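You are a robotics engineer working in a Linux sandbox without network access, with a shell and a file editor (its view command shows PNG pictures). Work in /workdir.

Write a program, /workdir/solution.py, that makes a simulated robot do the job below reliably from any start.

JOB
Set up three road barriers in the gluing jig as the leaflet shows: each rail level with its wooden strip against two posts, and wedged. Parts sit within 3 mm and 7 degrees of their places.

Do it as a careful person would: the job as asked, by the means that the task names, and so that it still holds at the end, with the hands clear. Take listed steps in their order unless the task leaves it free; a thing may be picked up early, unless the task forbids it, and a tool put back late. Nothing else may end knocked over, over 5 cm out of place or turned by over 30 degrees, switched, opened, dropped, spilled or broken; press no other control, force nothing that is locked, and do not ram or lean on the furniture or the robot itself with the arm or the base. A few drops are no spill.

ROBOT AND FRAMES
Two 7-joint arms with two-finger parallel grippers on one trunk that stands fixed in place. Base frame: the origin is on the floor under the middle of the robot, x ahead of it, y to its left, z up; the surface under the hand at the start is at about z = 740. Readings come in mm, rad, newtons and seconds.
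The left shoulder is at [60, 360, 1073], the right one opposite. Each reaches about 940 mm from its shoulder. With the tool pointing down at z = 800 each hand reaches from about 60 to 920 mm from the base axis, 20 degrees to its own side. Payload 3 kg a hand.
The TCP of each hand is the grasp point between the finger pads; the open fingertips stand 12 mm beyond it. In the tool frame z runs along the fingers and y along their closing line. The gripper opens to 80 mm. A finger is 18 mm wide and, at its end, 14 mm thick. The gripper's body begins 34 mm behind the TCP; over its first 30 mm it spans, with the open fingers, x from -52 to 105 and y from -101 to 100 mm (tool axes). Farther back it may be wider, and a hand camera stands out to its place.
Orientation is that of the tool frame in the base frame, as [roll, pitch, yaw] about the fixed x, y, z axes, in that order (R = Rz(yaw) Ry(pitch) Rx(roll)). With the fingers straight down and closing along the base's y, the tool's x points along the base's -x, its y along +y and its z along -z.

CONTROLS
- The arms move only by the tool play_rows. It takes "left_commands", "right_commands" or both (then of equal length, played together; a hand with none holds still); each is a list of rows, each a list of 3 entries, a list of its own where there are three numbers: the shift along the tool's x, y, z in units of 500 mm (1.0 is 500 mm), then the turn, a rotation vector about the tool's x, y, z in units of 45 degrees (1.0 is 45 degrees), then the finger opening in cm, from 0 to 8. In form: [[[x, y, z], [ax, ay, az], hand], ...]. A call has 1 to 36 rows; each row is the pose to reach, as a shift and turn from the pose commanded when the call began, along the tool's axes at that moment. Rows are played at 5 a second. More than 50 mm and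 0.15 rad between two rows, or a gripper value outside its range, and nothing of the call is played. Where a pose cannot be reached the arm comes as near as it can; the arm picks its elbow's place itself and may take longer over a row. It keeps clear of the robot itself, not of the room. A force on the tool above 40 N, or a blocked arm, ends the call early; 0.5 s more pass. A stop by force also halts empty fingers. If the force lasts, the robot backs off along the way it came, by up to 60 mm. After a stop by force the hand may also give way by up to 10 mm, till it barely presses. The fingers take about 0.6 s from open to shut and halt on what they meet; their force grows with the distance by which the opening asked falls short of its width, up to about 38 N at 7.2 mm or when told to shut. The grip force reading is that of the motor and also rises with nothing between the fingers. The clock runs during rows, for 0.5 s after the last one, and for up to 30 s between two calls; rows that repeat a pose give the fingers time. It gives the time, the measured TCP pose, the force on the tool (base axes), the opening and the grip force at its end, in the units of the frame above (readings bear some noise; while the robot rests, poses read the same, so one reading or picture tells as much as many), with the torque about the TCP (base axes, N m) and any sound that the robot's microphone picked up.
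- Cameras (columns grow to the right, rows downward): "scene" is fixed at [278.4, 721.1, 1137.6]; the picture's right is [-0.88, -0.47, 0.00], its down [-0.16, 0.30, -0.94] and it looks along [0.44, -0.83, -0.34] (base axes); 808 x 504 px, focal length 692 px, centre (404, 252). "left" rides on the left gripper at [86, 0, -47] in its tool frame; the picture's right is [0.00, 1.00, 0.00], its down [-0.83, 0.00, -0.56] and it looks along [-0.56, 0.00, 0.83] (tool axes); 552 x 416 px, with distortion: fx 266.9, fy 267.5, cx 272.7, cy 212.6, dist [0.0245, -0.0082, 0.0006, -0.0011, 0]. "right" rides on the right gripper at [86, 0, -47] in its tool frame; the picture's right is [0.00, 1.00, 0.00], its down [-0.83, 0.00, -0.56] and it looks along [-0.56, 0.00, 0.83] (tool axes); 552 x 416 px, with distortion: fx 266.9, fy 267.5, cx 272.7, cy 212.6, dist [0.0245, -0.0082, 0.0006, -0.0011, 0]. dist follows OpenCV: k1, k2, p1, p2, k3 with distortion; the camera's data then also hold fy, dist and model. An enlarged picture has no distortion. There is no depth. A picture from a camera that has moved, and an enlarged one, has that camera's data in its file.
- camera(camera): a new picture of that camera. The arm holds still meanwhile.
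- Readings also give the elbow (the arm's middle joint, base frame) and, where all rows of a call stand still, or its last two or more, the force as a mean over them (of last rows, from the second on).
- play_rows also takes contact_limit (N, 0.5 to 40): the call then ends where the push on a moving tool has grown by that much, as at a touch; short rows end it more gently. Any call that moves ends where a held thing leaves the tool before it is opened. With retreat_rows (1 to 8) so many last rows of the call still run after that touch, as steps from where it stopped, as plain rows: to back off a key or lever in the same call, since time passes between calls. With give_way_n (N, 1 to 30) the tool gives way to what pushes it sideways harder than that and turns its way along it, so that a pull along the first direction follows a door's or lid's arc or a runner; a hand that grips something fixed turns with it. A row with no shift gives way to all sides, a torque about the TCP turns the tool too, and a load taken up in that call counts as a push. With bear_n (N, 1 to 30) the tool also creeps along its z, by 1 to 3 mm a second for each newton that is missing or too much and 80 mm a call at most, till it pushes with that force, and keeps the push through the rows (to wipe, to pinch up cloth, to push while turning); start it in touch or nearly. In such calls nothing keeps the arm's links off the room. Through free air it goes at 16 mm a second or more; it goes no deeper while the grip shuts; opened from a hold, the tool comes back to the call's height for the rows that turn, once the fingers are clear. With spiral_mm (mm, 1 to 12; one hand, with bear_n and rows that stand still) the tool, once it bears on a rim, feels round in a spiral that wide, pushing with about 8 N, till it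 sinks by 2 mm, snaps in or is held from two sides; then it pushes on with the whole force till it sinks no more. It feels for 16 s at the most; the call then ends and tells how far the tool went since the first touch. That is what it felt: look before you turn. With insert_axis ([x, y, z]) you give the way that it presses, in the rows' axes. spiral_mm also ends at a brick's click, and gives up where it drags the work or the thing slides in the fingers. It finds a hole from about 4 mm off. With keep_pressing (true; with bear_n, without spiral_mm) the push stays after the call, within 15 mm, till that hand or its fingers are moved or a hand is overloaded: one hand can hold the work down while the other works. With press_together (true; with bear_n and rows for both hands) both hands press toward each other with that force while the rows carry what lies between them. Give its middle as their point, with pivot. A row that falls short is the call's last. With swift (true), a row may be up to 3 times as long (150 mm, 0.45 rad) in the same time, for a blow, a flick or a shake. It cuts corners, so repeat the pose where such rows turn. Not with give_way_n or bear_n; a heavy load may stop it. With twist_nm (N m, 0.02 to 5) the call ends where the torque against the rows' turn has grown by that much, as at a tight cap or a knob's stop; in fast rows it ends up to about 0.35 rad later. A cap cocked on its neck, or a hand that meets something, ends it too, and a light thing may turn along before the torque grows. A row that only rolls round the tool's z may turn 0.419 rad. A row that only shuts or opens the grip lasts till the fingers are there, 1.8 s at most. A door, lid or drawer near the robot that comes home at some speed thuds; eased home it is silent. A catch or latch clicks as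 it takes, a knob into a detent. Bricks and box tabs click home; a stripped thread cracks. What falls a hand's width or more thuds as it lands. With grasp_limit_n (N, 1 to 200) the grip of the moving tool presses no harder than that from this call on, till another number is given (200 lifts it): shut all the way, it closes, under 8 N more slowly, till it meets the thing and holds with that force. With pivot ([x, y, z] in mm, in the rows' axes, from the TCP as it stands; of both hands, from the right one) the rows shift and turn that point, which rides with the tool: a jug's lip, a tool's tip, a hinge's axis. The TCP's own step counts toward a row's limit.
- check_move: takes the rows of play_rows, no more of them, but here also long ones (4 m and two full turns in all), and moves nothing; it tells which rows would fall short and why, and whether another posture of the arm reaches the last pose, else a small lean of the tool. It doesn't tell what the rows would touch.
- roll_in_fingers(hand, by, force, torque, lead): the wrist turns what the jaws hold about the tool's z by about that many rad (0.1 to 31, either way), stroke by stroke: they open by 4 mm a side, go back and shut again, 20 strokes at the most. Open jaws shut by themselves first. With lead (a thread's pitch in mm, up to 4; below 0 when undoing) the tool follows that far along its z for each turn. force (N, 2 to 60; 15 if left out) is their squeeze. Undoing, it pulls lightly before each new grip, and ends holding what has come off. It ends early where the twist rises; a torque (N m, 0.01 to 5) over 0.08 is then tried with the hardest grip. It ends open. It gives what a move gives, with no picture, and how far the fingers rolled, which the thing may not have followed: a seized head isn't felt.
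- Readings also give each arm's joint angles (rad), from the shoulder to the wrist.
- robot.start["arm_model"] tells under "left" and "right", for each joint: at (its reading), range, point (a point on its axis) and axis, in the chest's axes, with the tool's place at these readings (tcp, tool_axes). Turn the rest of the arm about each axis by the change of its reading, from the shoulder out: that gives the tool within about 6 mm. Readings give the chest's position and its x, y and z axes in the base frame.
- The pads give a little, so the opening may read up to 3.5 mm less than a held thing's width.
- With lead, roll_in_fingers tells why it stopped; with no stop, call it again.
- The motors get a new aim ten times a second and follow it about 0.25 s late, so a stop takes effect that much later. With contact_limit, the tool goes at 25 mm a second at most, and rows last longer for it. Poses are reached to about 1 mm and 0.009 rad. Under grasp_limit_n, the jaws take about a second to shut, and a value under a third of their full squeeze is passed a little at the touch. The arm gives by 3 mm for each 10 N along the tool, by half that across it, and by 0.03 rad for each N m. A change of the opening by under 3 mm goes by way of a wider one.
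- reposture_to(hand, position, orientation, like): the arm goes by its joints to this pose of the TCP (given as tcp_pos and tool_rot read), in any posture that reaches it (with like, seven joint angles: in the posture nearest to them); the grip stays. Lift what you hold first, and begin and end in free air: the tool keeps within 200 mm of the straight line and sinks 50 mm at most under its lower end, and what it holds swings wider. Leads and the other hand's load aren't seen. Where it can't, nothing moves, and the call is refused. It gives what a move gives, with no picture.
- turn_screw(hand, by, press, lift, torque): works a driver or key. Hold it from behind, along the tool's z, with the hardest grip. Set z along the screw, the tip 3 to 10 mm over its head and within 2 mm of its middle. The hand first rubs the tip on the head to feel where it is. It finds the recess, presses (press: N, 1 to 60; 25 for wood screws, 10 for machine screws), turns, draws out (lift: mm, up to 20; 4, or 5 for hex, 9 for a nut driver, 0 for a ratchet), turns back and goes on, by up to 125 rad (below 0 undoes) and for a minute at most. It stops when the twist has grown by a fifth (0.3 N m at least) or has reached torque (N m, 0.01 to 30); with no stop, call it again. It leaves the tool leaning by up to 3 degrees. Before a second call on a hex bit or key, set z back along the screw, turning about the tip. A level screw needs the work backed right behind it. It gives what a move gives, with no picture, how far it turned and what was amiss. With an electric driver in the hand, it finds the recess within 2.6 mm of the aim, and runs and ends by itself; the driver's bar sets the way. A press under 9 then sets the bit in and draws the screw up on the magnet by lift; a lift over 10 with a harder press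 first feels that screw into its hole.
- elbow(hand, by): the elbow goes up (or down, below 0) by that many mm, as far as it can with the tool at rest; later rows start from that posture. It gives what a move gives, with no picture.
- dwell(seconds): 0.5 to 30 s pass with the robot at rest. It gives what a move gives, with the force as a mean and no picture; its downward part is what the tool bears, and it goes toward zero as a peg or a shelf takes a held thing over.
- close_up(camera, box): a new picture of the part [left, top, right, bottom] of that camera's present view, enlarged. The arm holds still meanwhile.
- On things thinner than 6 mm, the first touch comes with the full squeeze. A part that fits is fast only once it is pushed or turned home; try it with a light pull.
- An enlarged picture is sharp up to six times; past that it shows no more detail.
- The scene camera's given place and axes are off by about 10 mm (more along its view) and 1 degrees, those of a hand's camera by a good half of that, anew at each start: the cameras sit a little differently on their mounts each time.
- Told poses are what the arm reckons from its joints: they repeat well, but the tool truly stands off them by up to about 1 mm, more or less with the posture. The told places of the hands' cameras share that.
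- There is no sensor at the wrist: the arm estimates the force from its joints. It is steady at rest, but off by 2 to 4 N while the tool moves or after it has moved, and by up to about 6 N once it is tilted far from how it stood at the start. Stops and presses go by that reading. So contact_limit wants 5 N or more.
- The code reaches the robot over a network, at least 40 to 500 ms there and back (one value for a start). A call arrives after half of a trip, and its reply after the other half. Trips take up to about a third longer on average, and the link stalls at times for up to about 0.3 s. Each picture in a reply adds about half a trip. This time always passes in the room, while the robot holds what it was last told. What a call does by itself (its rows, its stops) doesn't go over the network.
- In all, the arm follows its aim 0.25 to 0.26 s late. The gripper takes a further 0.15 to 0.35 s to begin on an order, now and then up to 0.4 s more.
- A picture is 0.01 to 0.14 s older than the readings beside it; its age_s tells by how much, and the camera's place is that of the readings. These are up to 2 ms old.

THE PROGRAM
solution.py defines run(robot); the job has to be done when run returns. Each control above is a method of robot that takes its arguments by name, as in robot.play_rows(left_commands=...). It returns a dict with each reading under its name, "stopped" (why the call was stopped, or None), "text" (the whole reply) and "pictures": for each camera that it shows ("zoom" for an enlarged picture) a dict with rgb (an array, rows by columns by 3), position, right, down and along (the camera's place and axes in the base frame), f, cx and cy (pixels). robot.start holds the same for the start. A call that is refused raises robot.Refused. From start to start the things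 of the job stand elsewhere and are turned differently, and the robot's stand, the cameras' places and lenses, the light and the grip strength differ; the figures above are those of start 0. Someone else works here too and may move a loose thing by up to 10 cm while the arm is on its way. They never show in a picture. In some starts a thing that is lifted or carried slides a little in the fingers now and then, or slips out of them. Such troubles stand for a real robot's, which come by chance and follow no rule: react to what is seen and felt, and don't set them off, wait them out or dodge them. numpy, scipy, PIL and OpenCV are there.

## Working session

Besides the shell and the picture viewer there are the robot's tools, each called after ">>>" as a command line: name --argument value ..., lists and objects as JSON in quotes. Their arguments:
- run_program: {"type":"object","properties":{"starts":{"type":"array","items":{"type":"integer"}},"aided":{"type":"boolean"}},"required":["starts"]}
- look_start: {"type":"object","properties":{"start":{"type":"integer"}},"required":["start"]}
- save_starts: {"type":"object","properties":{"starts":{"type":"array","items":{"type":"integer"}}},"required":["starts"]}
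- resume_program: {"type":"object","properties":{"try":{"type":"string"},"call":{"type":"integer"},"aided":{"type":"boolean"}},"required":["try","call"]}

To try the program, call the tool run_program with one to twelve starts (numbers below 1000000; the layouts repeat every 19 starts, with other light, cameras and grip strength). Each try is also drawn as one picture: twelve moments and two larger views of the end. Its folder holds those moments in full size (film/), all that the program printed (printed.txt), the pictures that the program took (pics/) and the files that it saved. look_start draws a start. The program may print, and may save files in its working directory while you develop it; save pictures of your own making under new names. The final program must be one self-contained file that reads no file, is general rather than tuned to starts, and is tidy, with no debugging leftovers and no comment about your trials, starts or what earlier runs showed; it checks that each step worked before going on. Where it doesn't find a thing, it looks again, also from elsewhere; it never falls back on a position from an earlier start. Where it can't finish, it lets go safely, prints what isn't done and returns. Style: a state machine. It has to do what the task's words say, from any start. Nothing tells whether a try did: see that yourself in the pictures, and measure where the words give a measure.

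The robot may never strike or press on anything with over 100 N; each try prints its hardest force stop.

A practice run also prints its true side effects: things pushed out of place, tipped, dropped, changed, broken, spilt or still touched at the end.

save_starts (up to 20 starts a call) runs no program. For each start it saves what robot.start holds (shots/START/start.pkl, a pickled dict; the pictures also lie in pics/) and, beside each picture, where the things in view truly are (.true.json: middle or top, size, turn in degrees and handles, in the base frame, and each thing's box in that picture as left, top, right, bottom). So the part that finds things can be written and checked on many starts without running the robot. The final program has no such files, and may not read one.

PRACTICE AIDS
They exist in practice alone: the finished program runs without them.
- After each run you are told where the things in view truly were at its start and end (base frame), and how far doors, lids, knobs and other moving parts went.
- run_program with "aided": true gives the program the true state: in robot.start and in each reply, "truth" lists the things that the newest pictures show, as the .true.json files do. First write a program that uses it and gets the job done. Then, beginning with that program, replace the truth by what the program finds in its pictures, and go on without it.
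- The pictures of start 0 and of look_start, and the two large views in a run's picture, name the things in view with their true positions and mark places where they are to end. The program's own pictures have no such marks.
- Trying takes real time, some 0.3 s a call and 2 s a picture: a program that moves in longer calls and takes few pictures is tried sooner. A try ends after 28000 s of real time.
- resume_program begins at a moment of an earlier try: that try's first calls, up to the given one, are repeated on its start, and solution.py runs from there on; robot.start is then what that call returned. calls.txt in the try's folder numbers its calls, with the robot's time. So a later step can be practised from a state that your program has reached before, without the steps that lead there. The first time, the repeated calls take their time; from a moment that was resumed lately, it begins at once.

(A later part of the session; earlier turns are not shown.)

```bash
cd /workdir; cat src/h_job.py
```

```text
# ---------------------------------------------------------------- the state machine

# The way into each place as (x, z) offsets in the jig's frame: two stops to look, then the last stretch.
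WAYS_IN = {"post": [(0, 36), (0, 10), (0, -1.5)],
           "rail": [(-1.2, 40), (-1.2, 20), (-1.0, 12), (0, 6), (0, -1.5)],
           "wedge": [(-1.8, 44), (-1.2, 26), (-1.0, 14), (-0.4, -2.5)]}
MOST_TROUBLES, MOST_MOVES = 30, 70


class Job:
    """Each state is a method that returns the next state."""

    def __init__(self, robot):
        self.bench = Bench()
        self.rig = Rig(robot, self.bench)
        self.wide_views, self.set_downs, self.calibrated = [], [], False
        self.plan = self.hand = self.load = self.last_seen = self.attempt = None
        self.fix, self.troubles, self.moves = np.eye(4), 0, 0

    def run(self):
        state = self.calibrate
        while state != self.finish:
            try:
                state = state()
            except Exception as trouble:
                print(f"Trouble in {state.__name__}: {trouble}")
                self.troubles += 1
                state = self.recover if self.troubles < MOST_TROUBLES else self.finish
        self.finish()

    # ------------------------------------------------------------ moving

    def parked(self, hand):
        return max(apart(self.rig.aims[hand], PARKS[hand])) < 5

    def space(self, hand):
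        other = OTHER[hand]
        extra = [BERTHS[other]] if self.parked(other) else self.rig.gripper(other)
        return Space(self.bench, self.rig.chains[hand], extra)

    def go(self, hand, goal):
        if max(apart(self.rig.aims[hand], goal)) > 1.5:
            load = self.load if hand == self.hand else None
            opening = max(self.rig.width(hand), self.rig.openings[hand])
            self.rig.move(hand, self.space(hand).route(self.rig.aims[hand], goal, opening, load))

    def untwist(self, hand):
        if self.rig.twisted(hand):
            self.go(hand, UNTWIST_AT[hand])
            self.rig.untwist(hand)

    def park(self, hand):
        if not self.parked(hand):
            self.untwist(hand)
            self.go(hand, PARKS[hand])

    def ready(self, hand):
        """Takes the other hand out of the way and puts this arm's joints in order."""
        self.park(OTHER[hand])
        self.untwist(hand)

    def visit(self, hand, station):
        """Brings a hand to a place to look from, or a little short of it; tells whether it could."""
        space = Space(self.bench, self.rig.chains[hand], [BERTHS[OTHER[hand]]])
        for tool in (shift(x=-back) @ station for back in (0, 40, 80, 120)):
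            if np.isfinite(space.strain(tool)[0]) and min(space.body_gap(tool), space.finger_gap(tool, OPEN)) > 15:
                self.ready(hand)
                self.go(hand, tool)
                return True
        return False

    def carried(self, tool):
        """The tool pose, raised till the held part clears everything on the bench."""
        bottom = self.load.at(tool @ self.load.frame).bottom
        return shift(z=self.bench.table + CARRY_HEIGHTS[self.load.kind] - bottom) @ tool

    def check_grip(self):
        if self.rig.width(self.hand) < 2.0:
            raise Trouble(f"the {self.load.kind} is no longer in the fingers")

    def let_go(self):
        """Opens the fingers a little, draws them off the part and opens them wide."""
        rig, hand = self.rig, self.hand
        width = rig.width(hand) + 1.5
        opening = self.space(hand).crowding(rig.aims[hand], width, (3.2, 1.8))[1]
        self.load = None
        rig.grip(hand, max(opening, width + 2.5))
        if rig.feel(hand, [backed(rig.aims[hand], 30)], 12):
            raise Trouble("the open fingers caught on something")
        rig.move(hand, rig.line(hand, shift(z=35) @ rig.aims[hand]))
        rig.grip(hand, OPEN)

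    # ------------------------------------------------------------ looking

    def register(self, view, others=()):
        """Corrects a view's pose by the jig that it shows; gives the correction, or None."""
        jig, others = self.bench.jig, self.bench.parts + list(others)
        seen, merit = best_fit([jig], [view], (3, 1.5, 0.8), STEADY, others)
        if merit < SURE:
            guesses = sweep("jig", [view], yaws([jig.frame[:3, :3]], (-2, 0, 2)), grid(jig.middle, (18, 18, 0), 1.2), 1)
            guesses[2:] = [seen.at(shift(*way * axis) @ seen.frame) for axis in (EX, EY, EZ) for way in (-3, 3)]
            seen, merit = best_fit([seen] + guesses, [view], (4, 2.5, 1.2, 0.8), STEADY, others)
            seen, merit = better((seen, merit), best_fit([seen], [view], (5, 3, 2, 1, 0.8), STEADY, others))
        if merit < 0.45:
            return None
        fix = jig.frame @ inverse(seen.frame)
        view.frame, view.tool = fix @ view.frame, fix @ view.tool
        view.blockers = [thing.at(fix @ thing.frame) for thing in view.blockers[:2]] + view.blockers[2:]
        return fix

    def recheck(self, hand, part):
        """Looks closely at a known part; tells whether it is still there."""
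        return self.bench.update(part, self.rig.zoom(hand, part.box, 14))

    def scan(self, hand, thorough=False):
        """Checks the known things under a hand's camera and makes out new parts."""
        bench, view = self.bench, self.rig.look(hand)
        bench.track(view)
        for part in bench.loose():
            if view.scale(part.middle) > 0.6 and view.open_to(part.skin[::20]).mean() > 0.8:
                self.recheck(hand, part)
        for colour in ("blue", "red", "dark"):
            tried = []
            while len(tried) < 14:
                patch = next((points for points in bench.blobs(view, colour)
                              if all(np.linalg.norm(points.mean(0) - old) > 8 for old in tried)), None)
                if patch is None:
                    break
                tried.append(patch.mean(0))
                length = np.linalg.norm(np.ptp(patch, axis=0))
                kinds = {"blue": ["rail"] * (length > 62).item(), "red": ["wedge"],
                         "dark": ["rail"] * (length > 90).item() + ["post"] * (length < 190).item()}[colour]
                self.make_out(hand, patch, [kind for kind in kinds if kind in bench.missing()], thorough)
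        return view

    def make_out(self, hand, patch, kinds, thorough):
        if kinds:
            view = self.rig.zoom(hand, patch, 32)
            part, merit = better(*(self.bench.recognise(kind, [view], patch, None, thorough) for kind in kinds))
            if merit > LIKELY - 0.1 * thorough and judge(part, [view], self.bench.things())[1] > 0.5:
                part.views, part.doubtful = [view], unclear(part, merit)
                self.bench.parts.append(part)

    def views_around(self, spot, distance, directions):
        """Brings a camera to look at a spot from one direction after another; yields its hand each time."""
        for yaw, pitch in directions:
            for hand in sorted(HANDS, key=lambda hand: -SIDE[hand] * spot[1]):
                if self.visit(hand, camera_aimed(spot, distance, yaw * SIDE[hand], pitch)):
                    yield hand
                    break

    def settle_doubts(self):
        """Looks from two more sides at each doubtful part that is still wanted; keeps those that are borne out."""
        bench = self.bench
        for part in [part for part in bench.parts if part.doubtful]:
            views = []
            if part.kind in bench.missing():
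                hands = self.views_around(part.middle, 260, ((-50, 35), (20, 35), (-20, 15), (0, 45)))
                views = [self.rig.zoom(hand, part.box, 25) for hand in itertools.islice(hands, 2)]
            bench.parts.remove(part)
            if views:
                others = bench.things()
                seen, merit = bench.either_way(bench.refit(part, views, (6, 3, 1.5, 0.8), others), views, others)
                if merit < SURE:
                    seen, merit = better((seen, merit), bench.recognise(part.kind, views, part.skin, None, True))
                if merit > LIKELY and bench.has_room_for(seen):
                    seen.views = views
                    bench.parts.append(seen)

    def measure_load(self, views):
        """Finds how the held part sits in the fingers; the first view is that of its own hand."""
        tool, others = views[0].tool, self.bench.things()
        expected = self.load.at(tool @ self.load.frame)
        axes = np.kron(np.eye(2), tool[:3, :3])
        pinched = axes @ np.diag([0.2, 1.0, 0.2, 6000, 2000, 6000]) @ axes.T

        def tried(guess, reaches):
            thing, merit = best_fit([guess], views, reaches, pinched, others)
            return thing, merit - 0.002 * sum(miss(thing.kind, thing.frame, expected.frame))

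        seen, merit = tried(expected, (2.5, 1.2, 0.6))
        if merit < 0.8 or max(miss(seen.kind, seen.frame, expected.frame)) > 2.5:
            guesses = [seen, fit(expected, views, (8, 6, 4), pinched, others)]
            for angles in np.arange(-17, 18).reshape(7, 5) * (1.2 if expected.kind == "rail" else 3):
                slid = expected.at(turned(expected.frame, about(tool[:3, 1], angles[2]), tool[:3, 3]))
                turns = [about(tool[:3, 1], angle) @ expected.frame[:3, :3] for angle in angles]
                spots = grid(slid.middle, (18, 0, 18), 1.5, tool[:3, :3].T)
                guesses += sweep(slid.kind, views, turns, spots, 1.0, False, 1)
            seen, merit = better(*(tried(guess, (2, 1, 0.6)) for guess in guesses))
        if merit < 0.3:
            raise Trouble(f"the {expected.kind} is not seen in the fingers")
        self.load, self.last_seen = seen.at(inverse(tool) @ seen.frame), seen.middle
        return seen

    def measure_at_jig(self, goal):
        """Measures the held part against the jig; gives its pose."""
        self.check_grip()
        rig, hand = self.rig, self.hand
        held = self.load.at(self.fix @ rig.aims[hand] @ self.load.frame)
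        both = np.vstack([held.box, held.at(goal).box])
        views = [rig.zoom(hand, both, 25)]
        fix = self.register(views[0], [held])
        if fix is None:
            raise Trouble("the jig is not where it was")
        self.fix = fix
        return self.measure_load(views + self.second_view(both, [held]))

    def second_view(self, points, others=()):
        """What the resting hand sees of a spot over the jig, as a list of one view or none."""
        view = self.rig.zoom(OTHER[self.hand], points, 40)
        return [] if self.register(view, others) is None else [view]

    def sight_jaws(self, hand):
        view = self.rig.look(hand)
        jaws = Thing("jaws", view.tool)
        spots = grid(jaws.middle, (16, 16, 28), 2.0, view.frame[:3, :3].T)
        seen = fit(sweep("jaws", [view.without_blockers()], [view.tool[:3, :3]], spots, 1.5)[0], [view],
                   (2.5, 1.5, 1), UNTURNED)
        self.rig.mounts[hand] = inverse(view.told) @ jaws.frame @ inverse(seen.frame) @ view.frame
        views = [self.rig.zoom(hand, carry(jaws.frame, solid.corners), 7).without_blockers()
                 for solid in jaws.shape.solids[::2]]
        seen, merit = best_fit([jaws], views, (1.5, 1, 0.5))
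        if merit < 0.3:
            self.rig.mounts[hand] = np.eye(4)
            raise Trouble(f"the {hand} camera does not show its fingers")
        self.wide_views.append(self.rig.look(hand))
        return [(view, seen) for view in views]

    def sight_jig(self, hand, jig):
        view = self.rig.zoom(hand, jig.box, 15)
        turns = yaws([jig.frame[:3, :3]], (-3, -1.5, 0, 1.5, 3))
        guesses = sweep("jig", [view], turns, grid(jig.middle, (24, 24, 6), 3.0), 2.5, False, 2)
        seen, merit = best_fit(guesses, [view], (4, 2.5, 1.5, 0.8), FREE, self.bench.parts)
        return [(view, seen)] if merit > 0.45 else []

    def look_over_jig(self):
        """Finds anew, from two sides, where the jig stands and which of its places are filled."""
        bench, views = self.bench, []
        for hand, pitch in zip(HANDS, (47, 28)):
            if self.visit(hand, camera_aimed(bench.jig.middle, 300, -35 * SIDE[hand], pitch)):
                views.append(self.rig.zoom(hand, bench.jig.box))
                if best_fit([bench.jig], views[-1:], (3, 1.5, 0.8), STEADY, bench.parts)[1] < 0.45:
                    bench.track(self.rig.look(hand))
                    views[-1] = self.rig.zoom(hand, bench.jig.box)
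        bench.slide(bench.jig, fit(bench.jig, views, (4, 2, 1), FLAT, bench.parts).frame)
        views = [view for view in views if self.register(view) is not None]
        if not views:
            self.calibrated = False
            raise Trouble("the jig is not where it was")
        before, bench.parts = bench.things(), bench.loose()
        for place, (kind, _) in enumerate(PLACES):
            others = [thing for thing in before if bench.place_of(thing) != place]
            part, merit = bench.find_in(Thing(kind, bench.goal(place)), views, others)
            if merit > 0.45 and bench.has_room_for(part):
                part.views = views
                bench.parts.append(part)

    # ------------------------------------------------------------ states

    def calibrate(self):
        """Finds the jig, and from it and the fingers how each camera sits on its mount."""
        rig, bench = self.rig, self.bench
        sightings, self.wide_views = [], []
        for hand in HANDS:
            rig.openings[hand] = OPEN
            self.park(hand)
            sightings += self.sight_jaws(hand)
        for ahead in (520, 420, 620):
            for hand in HANDS:
                self.go(hand, camera_station((ahead, 190 * SIDE[hand], bench.table + 350), 0, 26))
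                self.wide_views.append(rig.look(hand))
            jig = better(*(bench.find_fixture("jig", [view], (680, -40, bench.table), (200, 260), range(-24, 25, 8), 7)
                           for view in self.wide_views[-2:]))[0]
            seen = [self.sight_jig(hand, jig) for hand in HANDS]
            if any(seen):
                break
        else:
            raise Trouble("the jig is not in sight")
        sightings += sum(seen, [])
        jig = sightings[-1][1]
        bench.fixtures["jig"] = jig = jig.at(pose(about(EZ, heading(jig.frame[:, 0])),
                                                  (*jig.frame[:2, 3], bench.table)))
        for hand in HANDS:
            side = SIDE[hand]
            for yaw, pitch in ((-10, 42), (-45, 54), (-88, 36), (-60, 18)):
                if self.visit(hand, camera_aimed(jig.middle + (-40, 45 * side, 0), 300, yaw * side, pitch)):
                    sightings += self.sight_jig(hand, jig)
        if any(sum(view.hand == hand for view, _ in sightings) < 4 for hand in HANDS):
            raise Trouble("too few good pictures of the jig")
        rig.mounts, jig.frame = solve_mounts(sightings, jig)
        bench.table = jig.frame[2, 3]
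        for view in self.wide_views:
            view.frame = view.told @ rig.mounts[view.hand]
< truncated lines 294-341 >
...pot, 310, ((0, 22), (-60, 30), (20, 35)))):
            self.scan(hand, number > 0)
            self.settle_doubts()
            if not self.bench.missing():
                return self.choose
        return self.survey

    def choose(self):
        """Picks the next move, in the leaflet's order: posts, then rails, then wedges."""
        bench, empty = self.bench, self.bench.empty_places()
        self.moves, self.attempt = self.moves + 1, None
        if self.moves > MOST_MOVES:
            return self.finish
        if not empty:
            return self.inspect
        place, kind = empty[0], PLACES[empty[0]][0]
        planners = [Planner(self.rig, bench, part) for part in bench.loose()]
        fitting = [planner for planner in planners if planner.part.kind == kind]
        on_jig = [planner for planner in planners if bench.jig.gaps(planner.part.skin - 6 * EZ).min() < -2]
        self.plan = (cheapest(Planner(self.rig, bench, part).set_aside() for part in bench.covering(place)[-1:])
                     or self.best_plan([planner for planner in on_jig if planner in fitting], place)
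                     or cheapest(planner.set_aside() for planner in on_jig)
                     or cheapest(self.dig_out(planner.part) for planner in on_jig)
                     or self.best_plan(fitting, place)
                     or self.make_room(planners, fitting))
        if self.plan is None:
            bench.parts = [part for part in bench.parts if bench.place_of(part) is not None]
            bench.cloth_give += 20
            self.last_seen, self.troubles = None, self.troubles + MOST_TROUBLES // 4
            raise Trouble(f"no {kind} can be brought to its place")
        return self.fetch

    def best_plan(self, planners, place):
        plan = cheapest(planner.direct(place) for planner in planners)
        for way, worth in ((Planner.handed_over, 40), (Planner.relayed, 55 if PLACES[place][0] != "rail" else 150)):
            for planner in sorted(planners, key=lambda planner: tilt(planner.part.frame)):
                if plan is None or plan.cost > worth and not self.was_set_down(planner.part):
                    plan = cheapest([plan, way(planner, place)])
        return plan

    def dig_out(self, stray):
        """Where seated parts keep the fingers from a stray part on the jig, takes out the topmost of them."""
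        bench = self.bench

        def freed_by(parts):
            return any(Planner(self.rig, bench, stray, parts).all_takes(stray.frame, (0, 7, 14)).values())

        needed = sorted((part for part in bench.parts if bench.place_of(part) is not None), key=bench.place_of)
        if not freed_by(needed):
            return None
        for part in list(needed):
            rest = [other for other in needed if other is not part]
            if not any(part in bench.covering(bench.place_of(other)) for other in rest) and freed_by(rest):
                needed = rest
        return cheapest(Planner(self.rig, bench, part).set_aside() for part in needed[-1:])

    def make_room(self, planners, wanted):
        """Moves a wanted part out of a tight spot, or else the part that stands nearest to one."""
        def crowd(planner):
            return min((other.part.gaps(planner.part.skin).min() for other in wanted), default=np.inf)

        plans = (planner.set_aside() for planner in sorted(planners, key=crowd)
                 if crowd(planner) < 90 and not self.was_set_down(planner.part))
        return next(filter(None, plans), None)

    def was_set_down(self, part):
        return any(kind == part.kind and np.linalg.norm(part.middle - middle) < 8 for kind, middle in self.set_downs)

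    def fetch(self):
        """Looks at the chosen part once more from above it, grips it and lifts it."""
        rig, plan = self.rig, self.plan
        hand, part, grip = plan.hand, plan.part, plan.grip
        self.hand, self.last_seen, self.fix, planned = hand, part.middle, np.eye(4), part.frame
        self.ready(hand)
        self.attempt = part.frame @ grip.take
        edge_on = part.kind == "rail" and grip.firm
        self.go(hand, shift(*-28 * edge_on * part.frame[:2, 0]) @ backed(self.attempt))
        if not self.recheck(hand, part) or part.doubtful:
            self.bench.failures.append(self.attempt)
            return self.search
        twins = alike(part.kind, part.frame)
        if part.kind == "wedge" and tilt(planned) > 30:
            twins.append(part.frame @ WEDGE_FLIP)
        part.frame = min(twins, key=lambda twin: apart(twin, planned)[1])
        if max(miss(part.kind, part.frame, planned)) > 3.5:
            return self.choose
        tool = part.frame @ grip.take
        rig.grip(hand, plan.opening)
        by_the_tips = part.kind == "rail" and not grip.firm
        touched = rig.feel(hand, [backed(tool, back) for back in [55, 4.5, 3, 1.5, 0] + [-1.5, -3] * by_the_tips], 6.5)
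        if touched and (inverse(tool) @ rig.aims[hand])[2, 3] < -2.5:
            raise Trouble(f"the fingers met something above the {part.kind}")
        rig.shut(hand)
        if not -4.5 < rig.width(hand) - grip.width < 2.5:
            raise Trouble(f"the fingers did not close on the {part.kind}")
        self.bench.parts.remove(part)
        self.load = part.at(inverse(rig.aims[hand]) @ tool @ inverse(grip.frame))
        self.load.frame[1, 3] = inverse(grip.frame)[1, 3]
        if rig.feel(hand, [shift(z=26) @ rig.aims[hand]], 12):
            raise Trouble(f"the {part.kind} did not come free")
        rig.move(hand, rig.line(hand, self.carried(rig.aims[hand])))
        self.check_grip()
        return self.hand_over if plan.taker else self.set_down if plan.place is None else self.set_in

    def hand_over(self):
        """Holds the rail out; the other hand takes it by its faces."""
        rig, giver, taker, grip = self.rig, self.hand, OTHER[self.hand], self.plan.taker
        self.go(giver, Planner(rig, self.bench, self.load).meeting(giver, self.plan.grip.frame, grip))
        for hands in ([giver], [giver, taker]):
            self.check_grip()
            box = carry(rig.aims[giver], self.load.box)
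            rail = self.measure_load([rig.zoom(hand, box) for hand in hands])
            between = inverse(rig.aims[giver]) @ rail.frame @ grip.frame
            crowding = 5 - GRIPPER.gaps(carry(between, GRIPPER.skin)).min()
            if crowding > 22:
                raise Trouble("the rail has slid too far to be handed over")
            tool = rail.frame @ shift(y=np.sign(grip.frame[1, 0]) * max(crowding, 0)) @ grip.frame
            if taker not in hands:
                self.go(taker, tool @ shift(60, 0, -45))
                rig.move(taker, rig.line(taker, tool @ shift(10, 0, -35)))
        rig.grip(taker, 24)
        if rig.feel(taker, [backed(tool, 28), tool], 8):
            raise Trouble("the taking hand met something")
        rig.shut(taker)
        if not 2.0 < rig.width(taker) < 10:
            raise Trouble("the taking hand missed the rail")
        self.hand, self.load = taker, rail.at(inverse(tool) @ rail.frame)
        rig.grip(giver, 40)
        rig.move(giver, rig.line(giver, rig.aims[giver] @ shift(5, 0, -25)))
        rig.openings[giver] = OPEN
        rig.move(giver, rig.line(giver, rig.aims[giver] @ shift(110, 0, -30)))
        self.park(giver)
        return self.set_in

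    def set_down(self):
        """Puts the held part on the table and looks how it has come to rest."""
        rig, hand, goal = self.rig, self.hand, self.plan.goal
        self.attempt = goal @ inverse(self.load.frame)
        self.go(hand, self.carried(self.attempt))
        for height in (12, -5):
            self.check_grip()
            box = carry(rig.aims[hand], self.load.box)
            self.measure_load([rig.zoom(hand, box, 14)] + self.second_view(np.vstack([box, self.bench.jig.box])))
            tool = goal @ inverse(self.load.frame)
            if rig.feel(hand, [shift(z=z) @ tool for z in (height + 15, height)], 5.5):
                break
        part = self.load.at(rig.aims[hand] @ self.load.frame)
        self.let_go()
        self.bench.parts.append(part)
        self.set_downs.append((part.kind, part.middle))
        return self.choose if self.recheck(hand, part) and not part.doubtful else self.search

    def set_in(self):
        """Lines the held part up with its place by sight and lowers it in by touch."""
        rig, hand, goal, kind = self.rig, self.hand, self.plan.goal, self.load.kind
        offsets = [shift(*self.bench.jig.frame[:3, :3] @ (x, 0, z)) for x, z in WAYS_IN[kind]]

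        def tool(offset):
            return inverse(self.fix) @ offset @ goal @ inverse(self.load.frame)

        self.attempt = tool(np.eye(4))
        self.go(hand, self.carried(tool(offsets[0])))
        for _ in range(4):
            self.measure_at_jig(goal)
            space, home = self.space(hand), goal @ inverse(self.load.frame)
            if min(space.body_gap(home), space.finger_gap(home, rig.width(hand) + 4)) < -0.5:
                raise Trouble(f"the {kind} has slid too far in the fingers")
            rig.feel(hand, [tool(offset) for offset in offsets[:2]], 7)
            if max(miss(kind, self.measure_at_jig(goal).frame, offsets[1] @ goal)) < 2.5:
                self.press_home([tool(offset) for offset in offsets[1:]], tool(np.eye(4))[2, 3])
                part = self.measure_at_jig(goal)
                if sits_at(part, goal):
                    self.let_go()
                    self.bench.parts.append(part)
                    return self.verify
            rig.feel(hand, [shift(z=tool(offsets[0])[2, 3] - rig.aims[hand][2, 3]) @ rig.aims[hand]], 15)
        raise Trouble(f"the {kind} does not go into its place")

    def press_home(self, way, height):
        """Lowers the held part; where it sticks on a chamfer above its seat, works it round in a small circle."""
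        rig, hand = self.rig, self.hand
        rig.feel(hand, way, 10)
        for radius in (0.7, 1.3):
            if 1.3 < rig.reading(hand)[2, 3] - height < 14:
                pressed = shift(z=rig.reading(hand)[2, 3] - 2.0 - way[-1][2, 3]) @ way[-1]
                rig.play(hand, [shift(*radius * about(EZ, turn)[0]) @ pressed for turn in range(0, 450, 45)])
                rig.feel(hand, [pressed, way[-1]], 10)

    def verify(self):
        """Checks that the part stayed in its place when the fingers left it."""
        bench, part = self.bench, self.bench.parts[-1]
        views = [self.rig.zoom(self.hand, part.box, 30)]
        self.register(views[0])
        views += self.second_view(part.box)
        seen, merit = bench.find_in(part.at(bench.goal(self.plan.place)), views, bench.things(part))
        part.frame, part.views = seen.frame, views
        if merit < 0.4:
            bench.parts.remove(part)
            raise Trouble(f"the {part.kind} did not stay in its place")
        same_step = any(PLACES[place][0] == part.kind for place in bench.empty_places())
        nudged = apart(self.fix @ bench.jig.frame, bench.jig.frame)[0] > 2.5
        return self.choose if same_step and part.kind != "rail" and not nudged else self.inspect

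    def inspect(self):
        """Checks all that has been set into the jig so far."""
        self.look_over_jig()
        if not self.bench.empty_places():
            return self.finish
        return self.search if self.bench.missing() else self.choose

    def recover(self):
        """Gets the hands free and clear, then goes on from what can be seen."""
        rig = self.rig
        if self.load and rig.width(self.hand) < 2.0:
            self.load, self.last_seen = None, rig.aims[self.hand][:3, 3]
        elif self.attempt is not None:
            self.bench.failures.append(self.attempt)
        self.attempt = None
        self.withdraw()
        if self.load:
            return self.unload if self.plan is None or self.plan.place is None else self.put_away
        return self.take_stock

    def take_stock(self):
        """After a trouble, looks at the jig and at the spot where it happened."""
        if not self.calibrated:
            return self.calibrate
        self.look_over_jig()
        return self.survey if self.last_seen is None else self.search

    def withdraw(self):
        rig = self.rig
        for hand in sorted(HANDS, key=lambda hand: hand == self.hand):
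            empty = not (self.load and hand == self.hand)
            if empty and rig.openings[hand] == 0:
                rig.grip(hand, rig.width(hand) + 8)
            with suppress(Trouble):
                if empty and apart(*rig.aims.values())[0] < 150:
                    rig.feel(hand, [backed(rig.aims[hand], 30), rig.aims[hand] @ shift(110, 0, -50)], 15)
                elif empty and rig.aims[hand][2, 3] < self.bench.table + 80:
                    rig.feel(hand, [backed(rig.aims[hand], 30)], 15)
            with suppress(Trouble):
                rise = self.bench.table + 160 - rig.aims[hand][2, 3]
                if rise > 3:
                    rig.feel(hand, [shift(z=rise) @ rig.aims[hand]], 15)
            if empty and rig.openings[hand] < OPEN:
                rig.grip(hand, OPEN)

    def put_away(self):
        """Plans to leave the held part on the table, so that it can be gripped afresh."""
        self.ready(self.hand)
        grip = Grip(inverse(self.load.frame), None, self.rig.width(self.hand), 0, False)
        planner = Planner(self.rig, self.bench, self.load)
        self.plan = planner.onto_table({self.hand: [(0, grip, 0)]}, planner.resting_turns())
        if self.plan is None:
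            return self.unload
        self.set_down()
        return self.take_stock

    def unload(self):
        """Lowers whatever the fingers hold onto a bare spot of the table, by touch alone."""
        if self.load:
            self.ready(self.hand)
            self.last_seen = Planner(self.rig, self.bench, self.load).table_spots()[0]
            tool = tool_pose(self.last_seen + FINGERTIP * EZ, -45 * SIDE[self.hand])
            self.go(self.hand, shift(z=150) @ tool)
            self.rig.feel(self.hand, [tool], 6)
            self.let_go()
        return self.take_stock

    def finish(self):
        """Lets go of what is still held, takes the hands clear and tells what is not done."""
        for step in (self.withdraw, self.unload, lambda: self.park("left"), lambda: self.park("right")):
            try:
                step()
            except Exception as trouble:
                print(f"Trouble while taking the hands clear: {trouble}")
        empty = self.bench.empty_places() if self.calibrated else range(len(PLACES))
        for kind in NEEDED:
            count = sum(PLACES[place][0] == kind for place in empty)
            if count:
                print(f"Not done: {count} of {NEEDED[kind]} {kind}s are not in place.")
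        if not empty:
            print("All three barriers are set up and wedged.")


def run(robot):
    Job(robot).run()
```

```bash
cd /workdir; cp -r src dev/src_v6; dev/build.sh dev; cat dev/wrap.py; cat dev/states.sh dev/brief.sh; sed -n 290,345p src/h_job.py
```

```text
# ======== development harness
import pickle as _pk, time as _tm, traceback as _tb, zlib as _zl
np.set_printoptions(suppress=True, precision=2, linewidth=220)
_KINDS={'large barrier post':'post','large barrier rail':'rail','red wedge':'wedge','finished sample barrier':'sample','gluing jig':'jig','post board':'post board','rail board':'rail board','barrier leaflet':'leaflet'}
class _Stop(BaseException): pass
class _G: f=None; n=0; t0=0; truth=[]; job=None; t=0
def _log(*a): print('%3d %4.0f'%(_G.n,_tm.time()-_G.t0),*a,file=_G.f,flush=True)
def _desc(t):
    if t is None: return 'None'
    s='%s %s tilt %.1f yaw %.1f'%(t.kind,t.middle.round(1),tilt(t.frame),heading(t.frame[:,1])-90)
    c=[(np.linalg.norm(np.array(u['centre'])-t.middle),i) for i,u in enumerate(_G.truth) if _KINDS.get(u['name'])==t.kind]
    if c:
        u=_G.truth[min(c)[1]]; s+=' | true d %.1f tilt %s yaw %s'%(min(c)[0],u['tilt'],u['yaw']+90)
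    return s
class _Rec:
    def __init__(s,r):
        s.r=r; s.start=r.start; s.Refused=r.Refused; s.f=open('rec.pkl','wb'); _pk.dump(dict(r.start),s.f); _G.truth=r.start.get('truth',[])
    def __getattr__(s,name):
        def call(**k):
            out=getattr(s.r,name)(**k); _G.n+=1; _G.truth=out.get('truth',_G.truth)
            o=dict(out); o['pictures']={c:dict(p,rgb=cv2.imencode('.png',p['rgb'])[1]) for c,p in out.get('pictures',{}).items()}
            _pk.dump((name,k,o),s.f); s.f.flush()
            if out.get('stopped') and 'as was asked' not in out['stopped']: _log('STOP',out['stopped'][:110])
            if name=='elbow': _log('ELBOW',k['hand'],out[k['hand']+'_elbow'],np.round(out[k['hand']+'_joint angles'],1),np.round(out[k['hand']+'_tcp_pos']))
            for l in out.get('text','').split('\n'):
                if name!='elbow' and ('sound' in l or 'short' in l or 'reach' in l): _log('SAID',l[:160])
            return out
        return call
def _hook(cls,name,fmt,before=False):
    f=getattr(cls,name)
    def g(self,*a,**k):
        if before: _log(fmt(self,*a))
        r=f(self,*a,**k)
        if not before:
            m=fmt(self,r,*a)
            if m: _log('  ',m)
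        return r
    g.__name__=name; setattr(cls,name,g)
def _state(n):
    def fmt(self):
        if n==STOP_AT: raise _Stop
        p=self.plan
        return n.upper()+(' %s %s cost %.0f grip %s w%.0f open %.0f lean %.0f place %s goal %s%s'%(p.hand,_desc(p.part),p.cost,p.grip.frame[:3,3].round(0),p.grip.width,p.opening,180-tilt(p.part.frame@p.grip.frame),p.place,p.goal[:3,3].round(0),' HANDOVER' if p.taker else '') if n=='fetch' else '')
    return fmt
for _n in 'calibrate find_fixtures survey search choose fetch hand_over set_down set_in verify inspect recover take_stock put_away unload finish'.split(): _hook(Job,_n,_state(_n),True)
_bf=best_fit
def best_fit(guesses,views,*a,**k):
    r=_bf(guesses,views,*a,**k)
    import sys
    who=sys._getframe(1).f_code.co_name
    if who not in('refit','tried','find_in') and not(who=='look_over_jig' and r[1]<.1) and not(who=='sight_jig' and r[1]>.6): _log('    ',who,'%.2f'%r[1],_desc(r[0]),'moved %.1f %.1f'%miss(r[0].kind,r[0].frame,guesses[0].frame))
    return r
_hook(Bench,'recognise',lambda s,r,kind,v,p,*a:'recognise %s at %s: %.2f %s'%(kind,p.mean(0).round(),r[1],_desc(r[0])))
_hook(Bench,'find_in',lambda s,r,seat,*a:r[1]>.1 and (r[1]<.68 or not sits_at(r[0],seat.frame)) and 'find_in %.2f %s'%(r[1],_desc(r[0])))
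_hook(Job,'measure_load',lambda s,r,v:'load %d %.2f %s'%(len(v),judge(r,v,s.bench.things())[0],_desc(r)))
_hook(Job,'recheck',lambda s,r,h,p:'recheck %s %.2f %s'%(r,judge(p,p.views[-1:],s.bench.things(p))[0],_desc(p)))
_hook(Rig,'feel',lambda s,r,h,g,l:'feel %s %s short %s F %s w %.1f'%(h,r and s.readings['stopped'][:60],(s.reading(h)-g[-1])[:3,3].round(1),s.force(h),s.width(h)))
_hook(Rig,'shut',lambda s,r,h:'shut %s -> %.1f F %s grip %s'%(h,s.width(h),s.force(h),s.readings[h+'_grasp_force']))
_hook(Rig,'untwist',lambda s,r,h:'untwist %s q %s off %.1f %.1f'%(h,np.round(s.readings[h+'_joint angles'],1),*apart(s.aims[h],UNTWIST_AT[h])))
_hook(Job,'settle_doubts',lambda s:'   doubts '+'; '.join(_desc(p) for p in s.bench.parts if p.doubtful),True)
_ti=Trouble.__init__
def _tinit(s,m): _log('TROUBLE',m); _ti(s,m)
Trouble.__init__=_tinit
_print=print
def print(*a,**k):
    import sys
    if 'file' in k or not a or not str(a[0]).startswith('Trouble'): _print(*a,**k)
    elif sys.exc_info()[0] is not Trouble: _log(_tb.format_exc()); _print('CRASH',_tb.format_exc()[-300:]); raise _Stop
def run(robot):
    _G.f=open('log.txt','w'); _G.t0=_tm.time(); job=_G.job=Job(_Rec(robot))
    try: job.run()
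    except _Stop: pass
    except Exception: _log(_tb.format_exc()); print('CRASH',_tb.format_exc()[-300:])
    for t in job.bench.things(): _log('END',_desc(t),job.bench.place_of(t))
    for h,m in job.rig.mounts.items(): _log('mount',h,m[:3,3],np.degrees(rotvec(m[:3,:3])))
    print('real s',round(_tm.time()-_G.t0),'troubles',job.troubles,'wall',round(job.bench.wall))
# ---- cases for offline benchmarks
_CASES=[None]
def _pt(t): return (t.kind,t.frame.copy())
def _pv(v): return dict(hand=v.hand,cast=v.cast,blockers=[_pt(t) for t in v.blockers],rgb=cv2.imencode('.png',v.rgb)[1],f=v.f,centre=v.centre,size=v.size,told=v.told,frame=v.frame.copy(),tool=v.tool.copy())
def _case(what,job,**k):
    if _CASES[0] is None: _CASES[0]=open('cases.pkl','wb')
    if _CASES[0]: _pk.dump(dict(k,what=what,n=_G.n,truth=_G.truth,table=job.bench.table,things=[_pt(t) for t in job.bench.things()]),_CASES[0]); _CASES[0].flush()
def _tap(name,fn):
    f=getattr(Job,name)
    def g(self,*a,**k):
        fn(self,*a); return f(self,*a,**k)
    g.__name__=name; setattr(Job,name,g)
_tap('measure_load',lambda s,views:_case('load',s,views=[_pv(v) for v in views],load=_pt(s.load)))
_z=Rig.zoom
def _zoom(self,hand,points,*a):
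    import sys
    v=_z(self,hand,points,*a); fr=sys._getframe(1); who=fr.f_code.co_name; L=fr.f_locals
    if who=='recheck': _case(who,_G.job,views=[_pv(v)],index=_G.job.bench.things().index(L['part']),old=[_pv(u) for u in L['part'].views[-2:]])
    if who=='make_out': _case(who,_G.job,views=[_pv(v)],patch=points,kinds=L['kinds'])
    if who=='look_over_jig': _case(who,_G.job,views=[_pv(v)])
    return v
Rig.zoom=_zoom
def _clock(s):
    if _tm.time()-_G.t0>3000: _print('DEV TIME LIMIT'); raise _Stop
_tap('choose',_clock); _tap('recover',_clock)
#!/bin/bash
for d in "$@"; do echo "== $d"; grep -E '^ *[0-9]+ +[0-9]+ (FETCH|TROUBLE|SURVEY|SEARCH|INSPECT|UNLOAD|PUT|STOP|SAID|Traceback)' $d/log.txt | sed -E 's/ +/ /g; s/\[ /[/g; s/ \]/]/g; s/\.[0-9]?([] ])/\1/g; s/ tilt [0-9]+ yaw [-0-9]+ cost/ cost/; s/ goal \[[^]]*\]//; s/\| true //; s/^ ?([0-9]+) [0-9]+ /\1 /; s/FETCH //; s/ tilt 0 yaw -?[0-9]+//; s/ grip .* open/ open/; s/ lean 0//' | cut -c1-150; done
#!/bin/bash
# brief.sh runs/xxx [from] [to] : log without the chatter
awk -v a=${2:-0} -v b=${3:-99999} '$1+0>=a && $1+0<=b || $1!~/^[0-9]+$/' $1/log.txt | grep -v -E 'register 0\.[6-9]|sight_j|END|mount|CHOOSE|VERIFY|SET_IN' | sed -E 's/stopped in row ([0-9]+) \([a-z ]+\): the force on the tool changed */TOUCH\1 /; s/ +/ /g; s/\[ /[/g; s/ \]/]/g' | cut -c1-200
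        rig.mounts, jig.frame = solve_mounts(sightings, jig)
        bench.table = jig.frame[2, 3]
        for view in self.wide_views:
            view.frame = view.told @ rig.mounts[view.hand]
        return self.find_fixtures

    def find_fixtures(self):
        """Finds the two boards, the leaflet and the sample, and sees what the jig holds."""
        bench = self.bench
        for name, beside, offset, reach, slack in (
                ("post board", "jig", (0, 300, 0), (120, 120), 6),
                ("rail board", "jig", (0, -300, 0), (120, 120), 6),
                ("leaflet", "jig", (300, 0, 0), (130, 220), 6),
                ("sample", "rail board", (78, 0, BOARD_TOP), (20, 30), 3)):
            if name not in bench.fixtures:
                for wider in (1, 2.2):
                    thing, merit = bench.find_fixture(
                        name, self.wide_views[2:], carry(bench.fixtures[beside].frame, offset),
                        wider * np.array(reach), range(-30, 31, slack), slack)
                    if merit > 0.45:
                        break
                bench.fixtures[name] = thing
        bench.parts = []
        self.look_over_jig()
        self.calibrated = True
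        return self.survey

    def survey(self):
        """Looks over the bench, from more and more places beside the jig, till every part is found."""
        bench = self.bench
        rounds = [((-70, 370), (-200, 200)), ((-20, 170), (-250, 420), (-260, 0)),
                  ((20, 300), (-110, 40), (-120, 520), (-330, 220))]
        for number, spots in enumerate(rounds):
            for hand, (x, y) in itertools.product(HANDS[::-1], spots):
                eye = bench.jig.frame[:3, 3] + (x, y * SIDE[hand], 330)
                eye[1] = np.clip(eye[1], bench.wall + ELBOW_RADIUS + 25, 520)
                if (number == 0 or bench.missing()) and self.visit(hand, camera_station(eye, 0, 20)):
                    self.wide_views = self.wide_views[-15:] + [self.scan(hand, number == 2)]
            for name, thing in bench.fixtures.items():
                if name != "jig":
                    thing.frame = fit(thing, self.wide_views, (3, 1.5), FLAT, bench.things(thing)).frame
            bench.find_wall(self.wide_views)
            bench.map_cloth(self.wide_views)
            self.settle_doubts()
            if not bench.missing():
                break
        return self.choose

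    def search(self):
        """Looks for a lost part around where it was last seen."""
        spot = np.r_[self.last_seen[:2], self.bench.table]
        for number, hand in enumerate(self.views_around(spot, 310, ((0, 22), (-60, 30), (20, 35)))):
            self.scan(hand, number > 0)
            self.settle_doubts()
            if not self.bench.missing():
                return self.choose
```

>>> run_program --starts '[9,10,11,12]'

```text
start 9: the program ran to its end; ended at 1115 s after 593 calls; force stops 0; side effects: none; picture: runs/019_start9/film.png
truly, at the start (base frame, mm): gluing jig middle [690.0, -120.0, 763.0], turned -90.0 degrees; large barrier post middle [591.0, 280.0, 764.0], turned -140.0 degrees; large barrier post middle [589.0, 169.0, 767.0], turned -29.0 degrees; large barrier rail middle [528.0, -493.0, 748.0], turned -137.0 degrees; red wedge middle [638.0, 34.0, 766.0], turned -164.0 degrees; large barrier post middle [689.0, 326.0, 759.0], turned -136.0 degrees; large barrier post middle [690.0, 153.0, 767.0], turned -88.0 degrees; large barrier rail middle [557.0, -345.0, 750.0], turned -25.0 degrees; red wedge middle [709.0, 50.0, 774.0], turned 136.0 degrees; large barrier post middle [785.0, 248.0, 767.0], turned 63.0 degrees; large barrier post middle [760.0, 188.0, 767.0], turned 2.0 degrees; large barrier rail middle [695.0, -425.0, 764.0], turned -87.0 degrees; red wedge middle [823.0, 71.0, 766.0], turned 102.0 degrees; post board middle [690.0, 155.0, 755.0], turned -90.0 degrees; green rag middle [677.0, 426.0, 761.0], its own corners [[681.0, 487.0, 742.0], [595.0, 451.0, 742.0], [751.0, 447.0, 764.0], [779.0, 439.0, 741.0]], 24% lying open
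truly, at the end (base frame, mm): gluing jig middle [690.0, -120.0, 763.0], turned -90.0 degrees; large barrier post middle [702.0, -189.0, 776.0], turned -90.0 degrees; large barrier post middle [766.0, -189.0, 776.0], turned 90.0 degrees; large barrier rail middle [623.0, -120.0, 784.0], turned -90.0 degrees; red wedge middle [741.0, -119.0, 783.0], turned -90.0 degrees; large barrier post middle [702.0, -50.0, 776.0], turned 90.0 degrees; large barrier post middle [638.0, -50.0, 776.0], turned -90.0 degrees; large barrier rail middle [687.0, -120.0, 784.0], turned 90.0 degrees; red wedge middle [677.0, -120.0, 783.0], turned -90.0 degrees; large barrier post middle [638.0, -190.0, 776.0], turned -90.0 degrees; large barrier post middle [766.0, -50.0, 776.0], turned -90.0 degrees; large barrier rail middle [751.0, -119.0, 784.0], turned -90.0 degrees; red wedge middle [613.0, -120.0, 783.0], turned -90.0 degrees; rail board middle [690.0, -425.0, 754.0], turned -87.0 degrees; green rag middle [677.0, 426.0, 761.0], its own corners [[681.0, 487.0, 742.0], [595.0, 451.0, 742.0], [751.0, 447.0, 764.0], [779.0, 439.0, 741.0]], 24% lying open
All three barriers are set up and wedged.
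real s 758 troubles 8 wall -745

start 10: the program ran to its end; ended at 833 s after 541 calls; force stops 0; side effects: none; picture: runs/019_start10/film.png
truly, at the start (base frame, mm): gluing jig middle [640.0, -70.0, 763.0], turned -90.0 degrees; large barrier post middle [577.0, 371.0, 759.0], turned 22.0 degrees; large barrier post middle [542.0, 213.0, 767.0], turned 177.0 degrees; large barrier rail middle [464.0, -285.0, 743.0], turned 86.0 degrees; red wedge middle [573.0, 130.0, 774.0], turned -90.0 degrees; large barrier post middle [622.0, 299.0, 767.0], turned 112.0 degrees; large barrier post middle [640.0, 203.0, 767.0], turned -88.0 degrees; large barrier rail middle [534.0, -313.0, 751.0], turned -72.0 degrees; red wedge middle [638.0, 130.0, 774.0], turned -90.0 degrees; large barrier post middle [715.0, 395.0, 759.0], turned 140.0 degrees; large barrier post middle [740.0, 194.0, 767.0], turned 116.0 degrees; large barrier rail middle [645.0, -355.0, 764.0], turned -90.0 degrees; red wedge middle [794.0, 172.0, 766.0], turned -72.0 degrees; post board middle [640.0, 205.0, 755.0], turned -90.0 degrees; rail board middle [640.0, -355.0, 754.0], turned -90.0 degrees; finished sample barrier middle [718.0, -355.0, 767.0], turned -90.0 degrees
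truly, at the end (base frame, mm): gluing jig middle [640.0, -70.0, 763.0], turned -90.0 degrees; large barrier post middle [716.0, 0.0, 776.0], turned -90.0 degrees; large barrier post middle [716.0, -139.0, 776.0], turned -90.0 degrees; large barrier rail middle [637.0, -70.0, 784.0], turned 90.0 degrees; red wedge middle [626.0, -70.0, 783.0], turned -90.0 degrees; large barrier post middle [588.0, -140.0, 776.0], turned 90.0 degrees; large barrier post middle [588.0, 0.0, 776.0], turned -90.0 degrees; large barrier rail middle [573.0, -70.0, 784.0], turned -90.0 degrees; red wedge middle [691.0, -70.0, 783.0], turned -90.0 degrees; large barrier post middle [652.0, -140.0, 776.0], turned 90.0 degrees; large barrier post middle [652.0, 0.0, 776.0], turned 90.0 degrees; large barrier rail middle [701.0, -69.0, 784.0], turned -90.0 degrees; red wedge middle [563.0, -70.0, 783.0], turned -90.0 degrees; rail board middle [645.0, -355.0, 754.0], turned -90.0 degrees; green rag middle [627.0, 476.0, 761.0], its own corners [[631.0, 537.0, 742.0], [545.0, 501.0, 742.0], [701.0, 497.0, 764.0], [729.0, 489.0, 741.0]], 24% lying open; finished sample barrier middle [723.0, -355.0, 767.0], turned -90.0 degrees
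All three barriers are set up and wedged.
real s 628 troubles 0 wall -688

start 11: the program ran to its end; ended at 1182 s after 619 calls; force stops 0; side effects: none; picture: runs/019_start11/film.png
truly, at the start (base frame, mm): gluing jig middle [790.0, -20.0, 763.0], turned -90.0 degrees; large barrier post middle [673.0, 313.0, 764.0], turned -5.0 degrees; large barrier post middle [633.0, 183.0, 759.0], turned 148.0 degrees; large barrier rail middle [666.0, -166.0, 743.0], turned -1.0 degrees; red wedge middle [729.0, 211.0, 774.0], turned 39.0 degrees; large barrier post middle [750.0, 420.0, 759.0], turned -163.0 degrees; large barrier post middle [792.0, 266.0, 767.0], turned -9.0 degrees; large barrier rail middle [750.0, -305.0, 764.0], turned -90.0 degrees; red wedge middle [754.0, 132.0, 766.0], turned -29.0 degrees; large barrier post middle [860.0, 327.0, 767.0], turned -87.0 degrees; large barrier post middle [860.0, 253.0, 767.0], turned -94.0 degrees; large barrier rail middle [795.0, -305.0, 764.0], turned -90.0 degrees; red wedge middle [853.0, 180.0, 774.0], turned -90.0 degrees; rail board middle [790.0, -305.0, 754.0], turned -90.0 degrees; post board middle [790.0, 255.0, 755.0], turned -90.0 degrees; green rag middle [777.0, 526.0, 761.0], its own corners [[781.0, 587.0, 742.0], [695.0, 551.0, 742.0], [851.0, 547.0, 764.0], [879.0, 539.0, 741.0]], 24% lying open
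truly, at the end (base frame, mm): gluing jig middle [790.0, -20.0, 763.0], turned -90.0 degrees; large barrier post middle [531.0, 20.0, 759.0], turned -30.0 degrees; large barrier post middle [866.0, -90.0, 776.0], turned -90.0 degrees; large barrier rail middle [501.0, 170.0, 743.0], turned 0.0 degrees; red wedge middle [729.0, 211.0, 774.0], turned 39.0 degrees; large barrier post middle [591.0, -70.0, 759.0], turned 150.0 degrees; large barrier post middle [441.0, -41.0, 759.0], turned -60.0 degrees; large barrier rail middle [750.0, -305.0, 764.0], turned -90.0 degrees; red wedge middle [754.0, 132.0, 766.0], turned -29.0 degrees; large barrier post middle [591.0, 110.0, 759.0], turned -120.0 degrees; large barrier post middle [441.0, 79.0, 759.0], turned -120.0 degrees; large barrier rail middle [795.0, -305.0, 764.0], turned -90.0 degrees; red wedge middle [853.0, 180.0, 774.0], turned -90.0 degrees
Not done: 5 of 6 posts are not in place.
Not done: 3 of 3 rails are not in place.
Not done: 3 of 3 wedges are not in place.
real s 2906 troubles 33 wall -641

start 12: the program ran to its end; ended at 1722 s after 1502 calls; force stops 0; side effects: none; picture: runs/019_start12/film.png
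truly, at the start (base frame, mm): gluing jig middle [673.0, -114.0, 763.0], turned 75.0 degrees; large barrier post middle [623.0, 306.0, 759.0], turned -99.0 degrees; large barrier post middle [502.0, 80.0, 759.0], turned 7.0 degrees; large barrier rail middle [545.0, -382.0, 748.0], turned -58.0 degrees; red wedge middle [592.0, 55.0, 774.0], turned -22.0 degrees; large barrier post middle [695.0, 328.0, 759.0], turned 173.0 degrees; large barrier post middle [720.0, 149.0, 767.0], turned -13.0 degrees; large barrier rail middle [650.0, -405.0, 764.0], turned -90.0 degrees; red wedge middle [688.0, 80.0, 774.0], turned -90.0 degrees; large barrier post middle [765.0, 287.0, 763.0], turned 34.0 degrees; large barrier post middle [803.0, 142.0, 765.0], turned -102.0 degrees; large barrier rail middle [724.0, -498.0, 751.0], turned -98.0 degrees; red wedge middle [808.0, 73.0, 766.0], turned 77.0 degrees; rail board middle [690.0, -405.0, 754.0], turned -90.0 degrees; post board middle [690.0, 155.0, 755.0], turned -90.0 degrees; finished sample barrier middle [768.0, -405.0, 767.0], turned -90.0 degrees
truly, at the end (base frame, mm): gluing jig middle [673.0, -114.0, 763.0], turned 75.0 degrees; large barrier post middle [623.0, 306.0, 759.0], turned -99.0 degrees; large barrier post middle [502.0, 80.0, 759.0], turned 7.0 degrees; large barrier rail middle [545.0, -382.0, 748.0], turned -58.0 degrees; red wedge middle [592.0, 55.0, 774.0], turned -22.0 degrees; large barrier post middle [695.0, 328.0, 759.0], turned 173.0 degrees; large barrier post middle [720.0, 149.0, 767.0], turned -13.0 degrees; large barrier rail middle [650.0, -405.0, 764.0], turned -90.0 degrees; red wedge middle [688.0, 80.0, 774.0], turned -90.0 degrees; large barrier post middle [765.0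, 287.0, 763.0], turned 34.0 degrees; large barrier post middle [803.0, 142.0, 765.0], turned -102.0 degrees; large barrier rail middle [724.0, -498.0, 751.0], turned -98.0 degrees; red wedge middle [808.0, 73.0, 766.0], turned 77.0 degrees; rail board middle [690.0, -405.0, 754.0], turned -90.0 degrees; green rag middle [677.0, 426.0, 761.0], its own corners [[681.0, 487.0, 742.0], [595.0, 451.0, 742.0], [751.0, 447.0, 764.0], [779.0, 439.0, 741.0]], 24% lying open
Not done: 6 of 6 posts are not in place.
Not done: 3 of 3 rails are not in place.
Not done: 3 of 3 wedges are not in place.
real s 1184 troubles 30 wall -560
```

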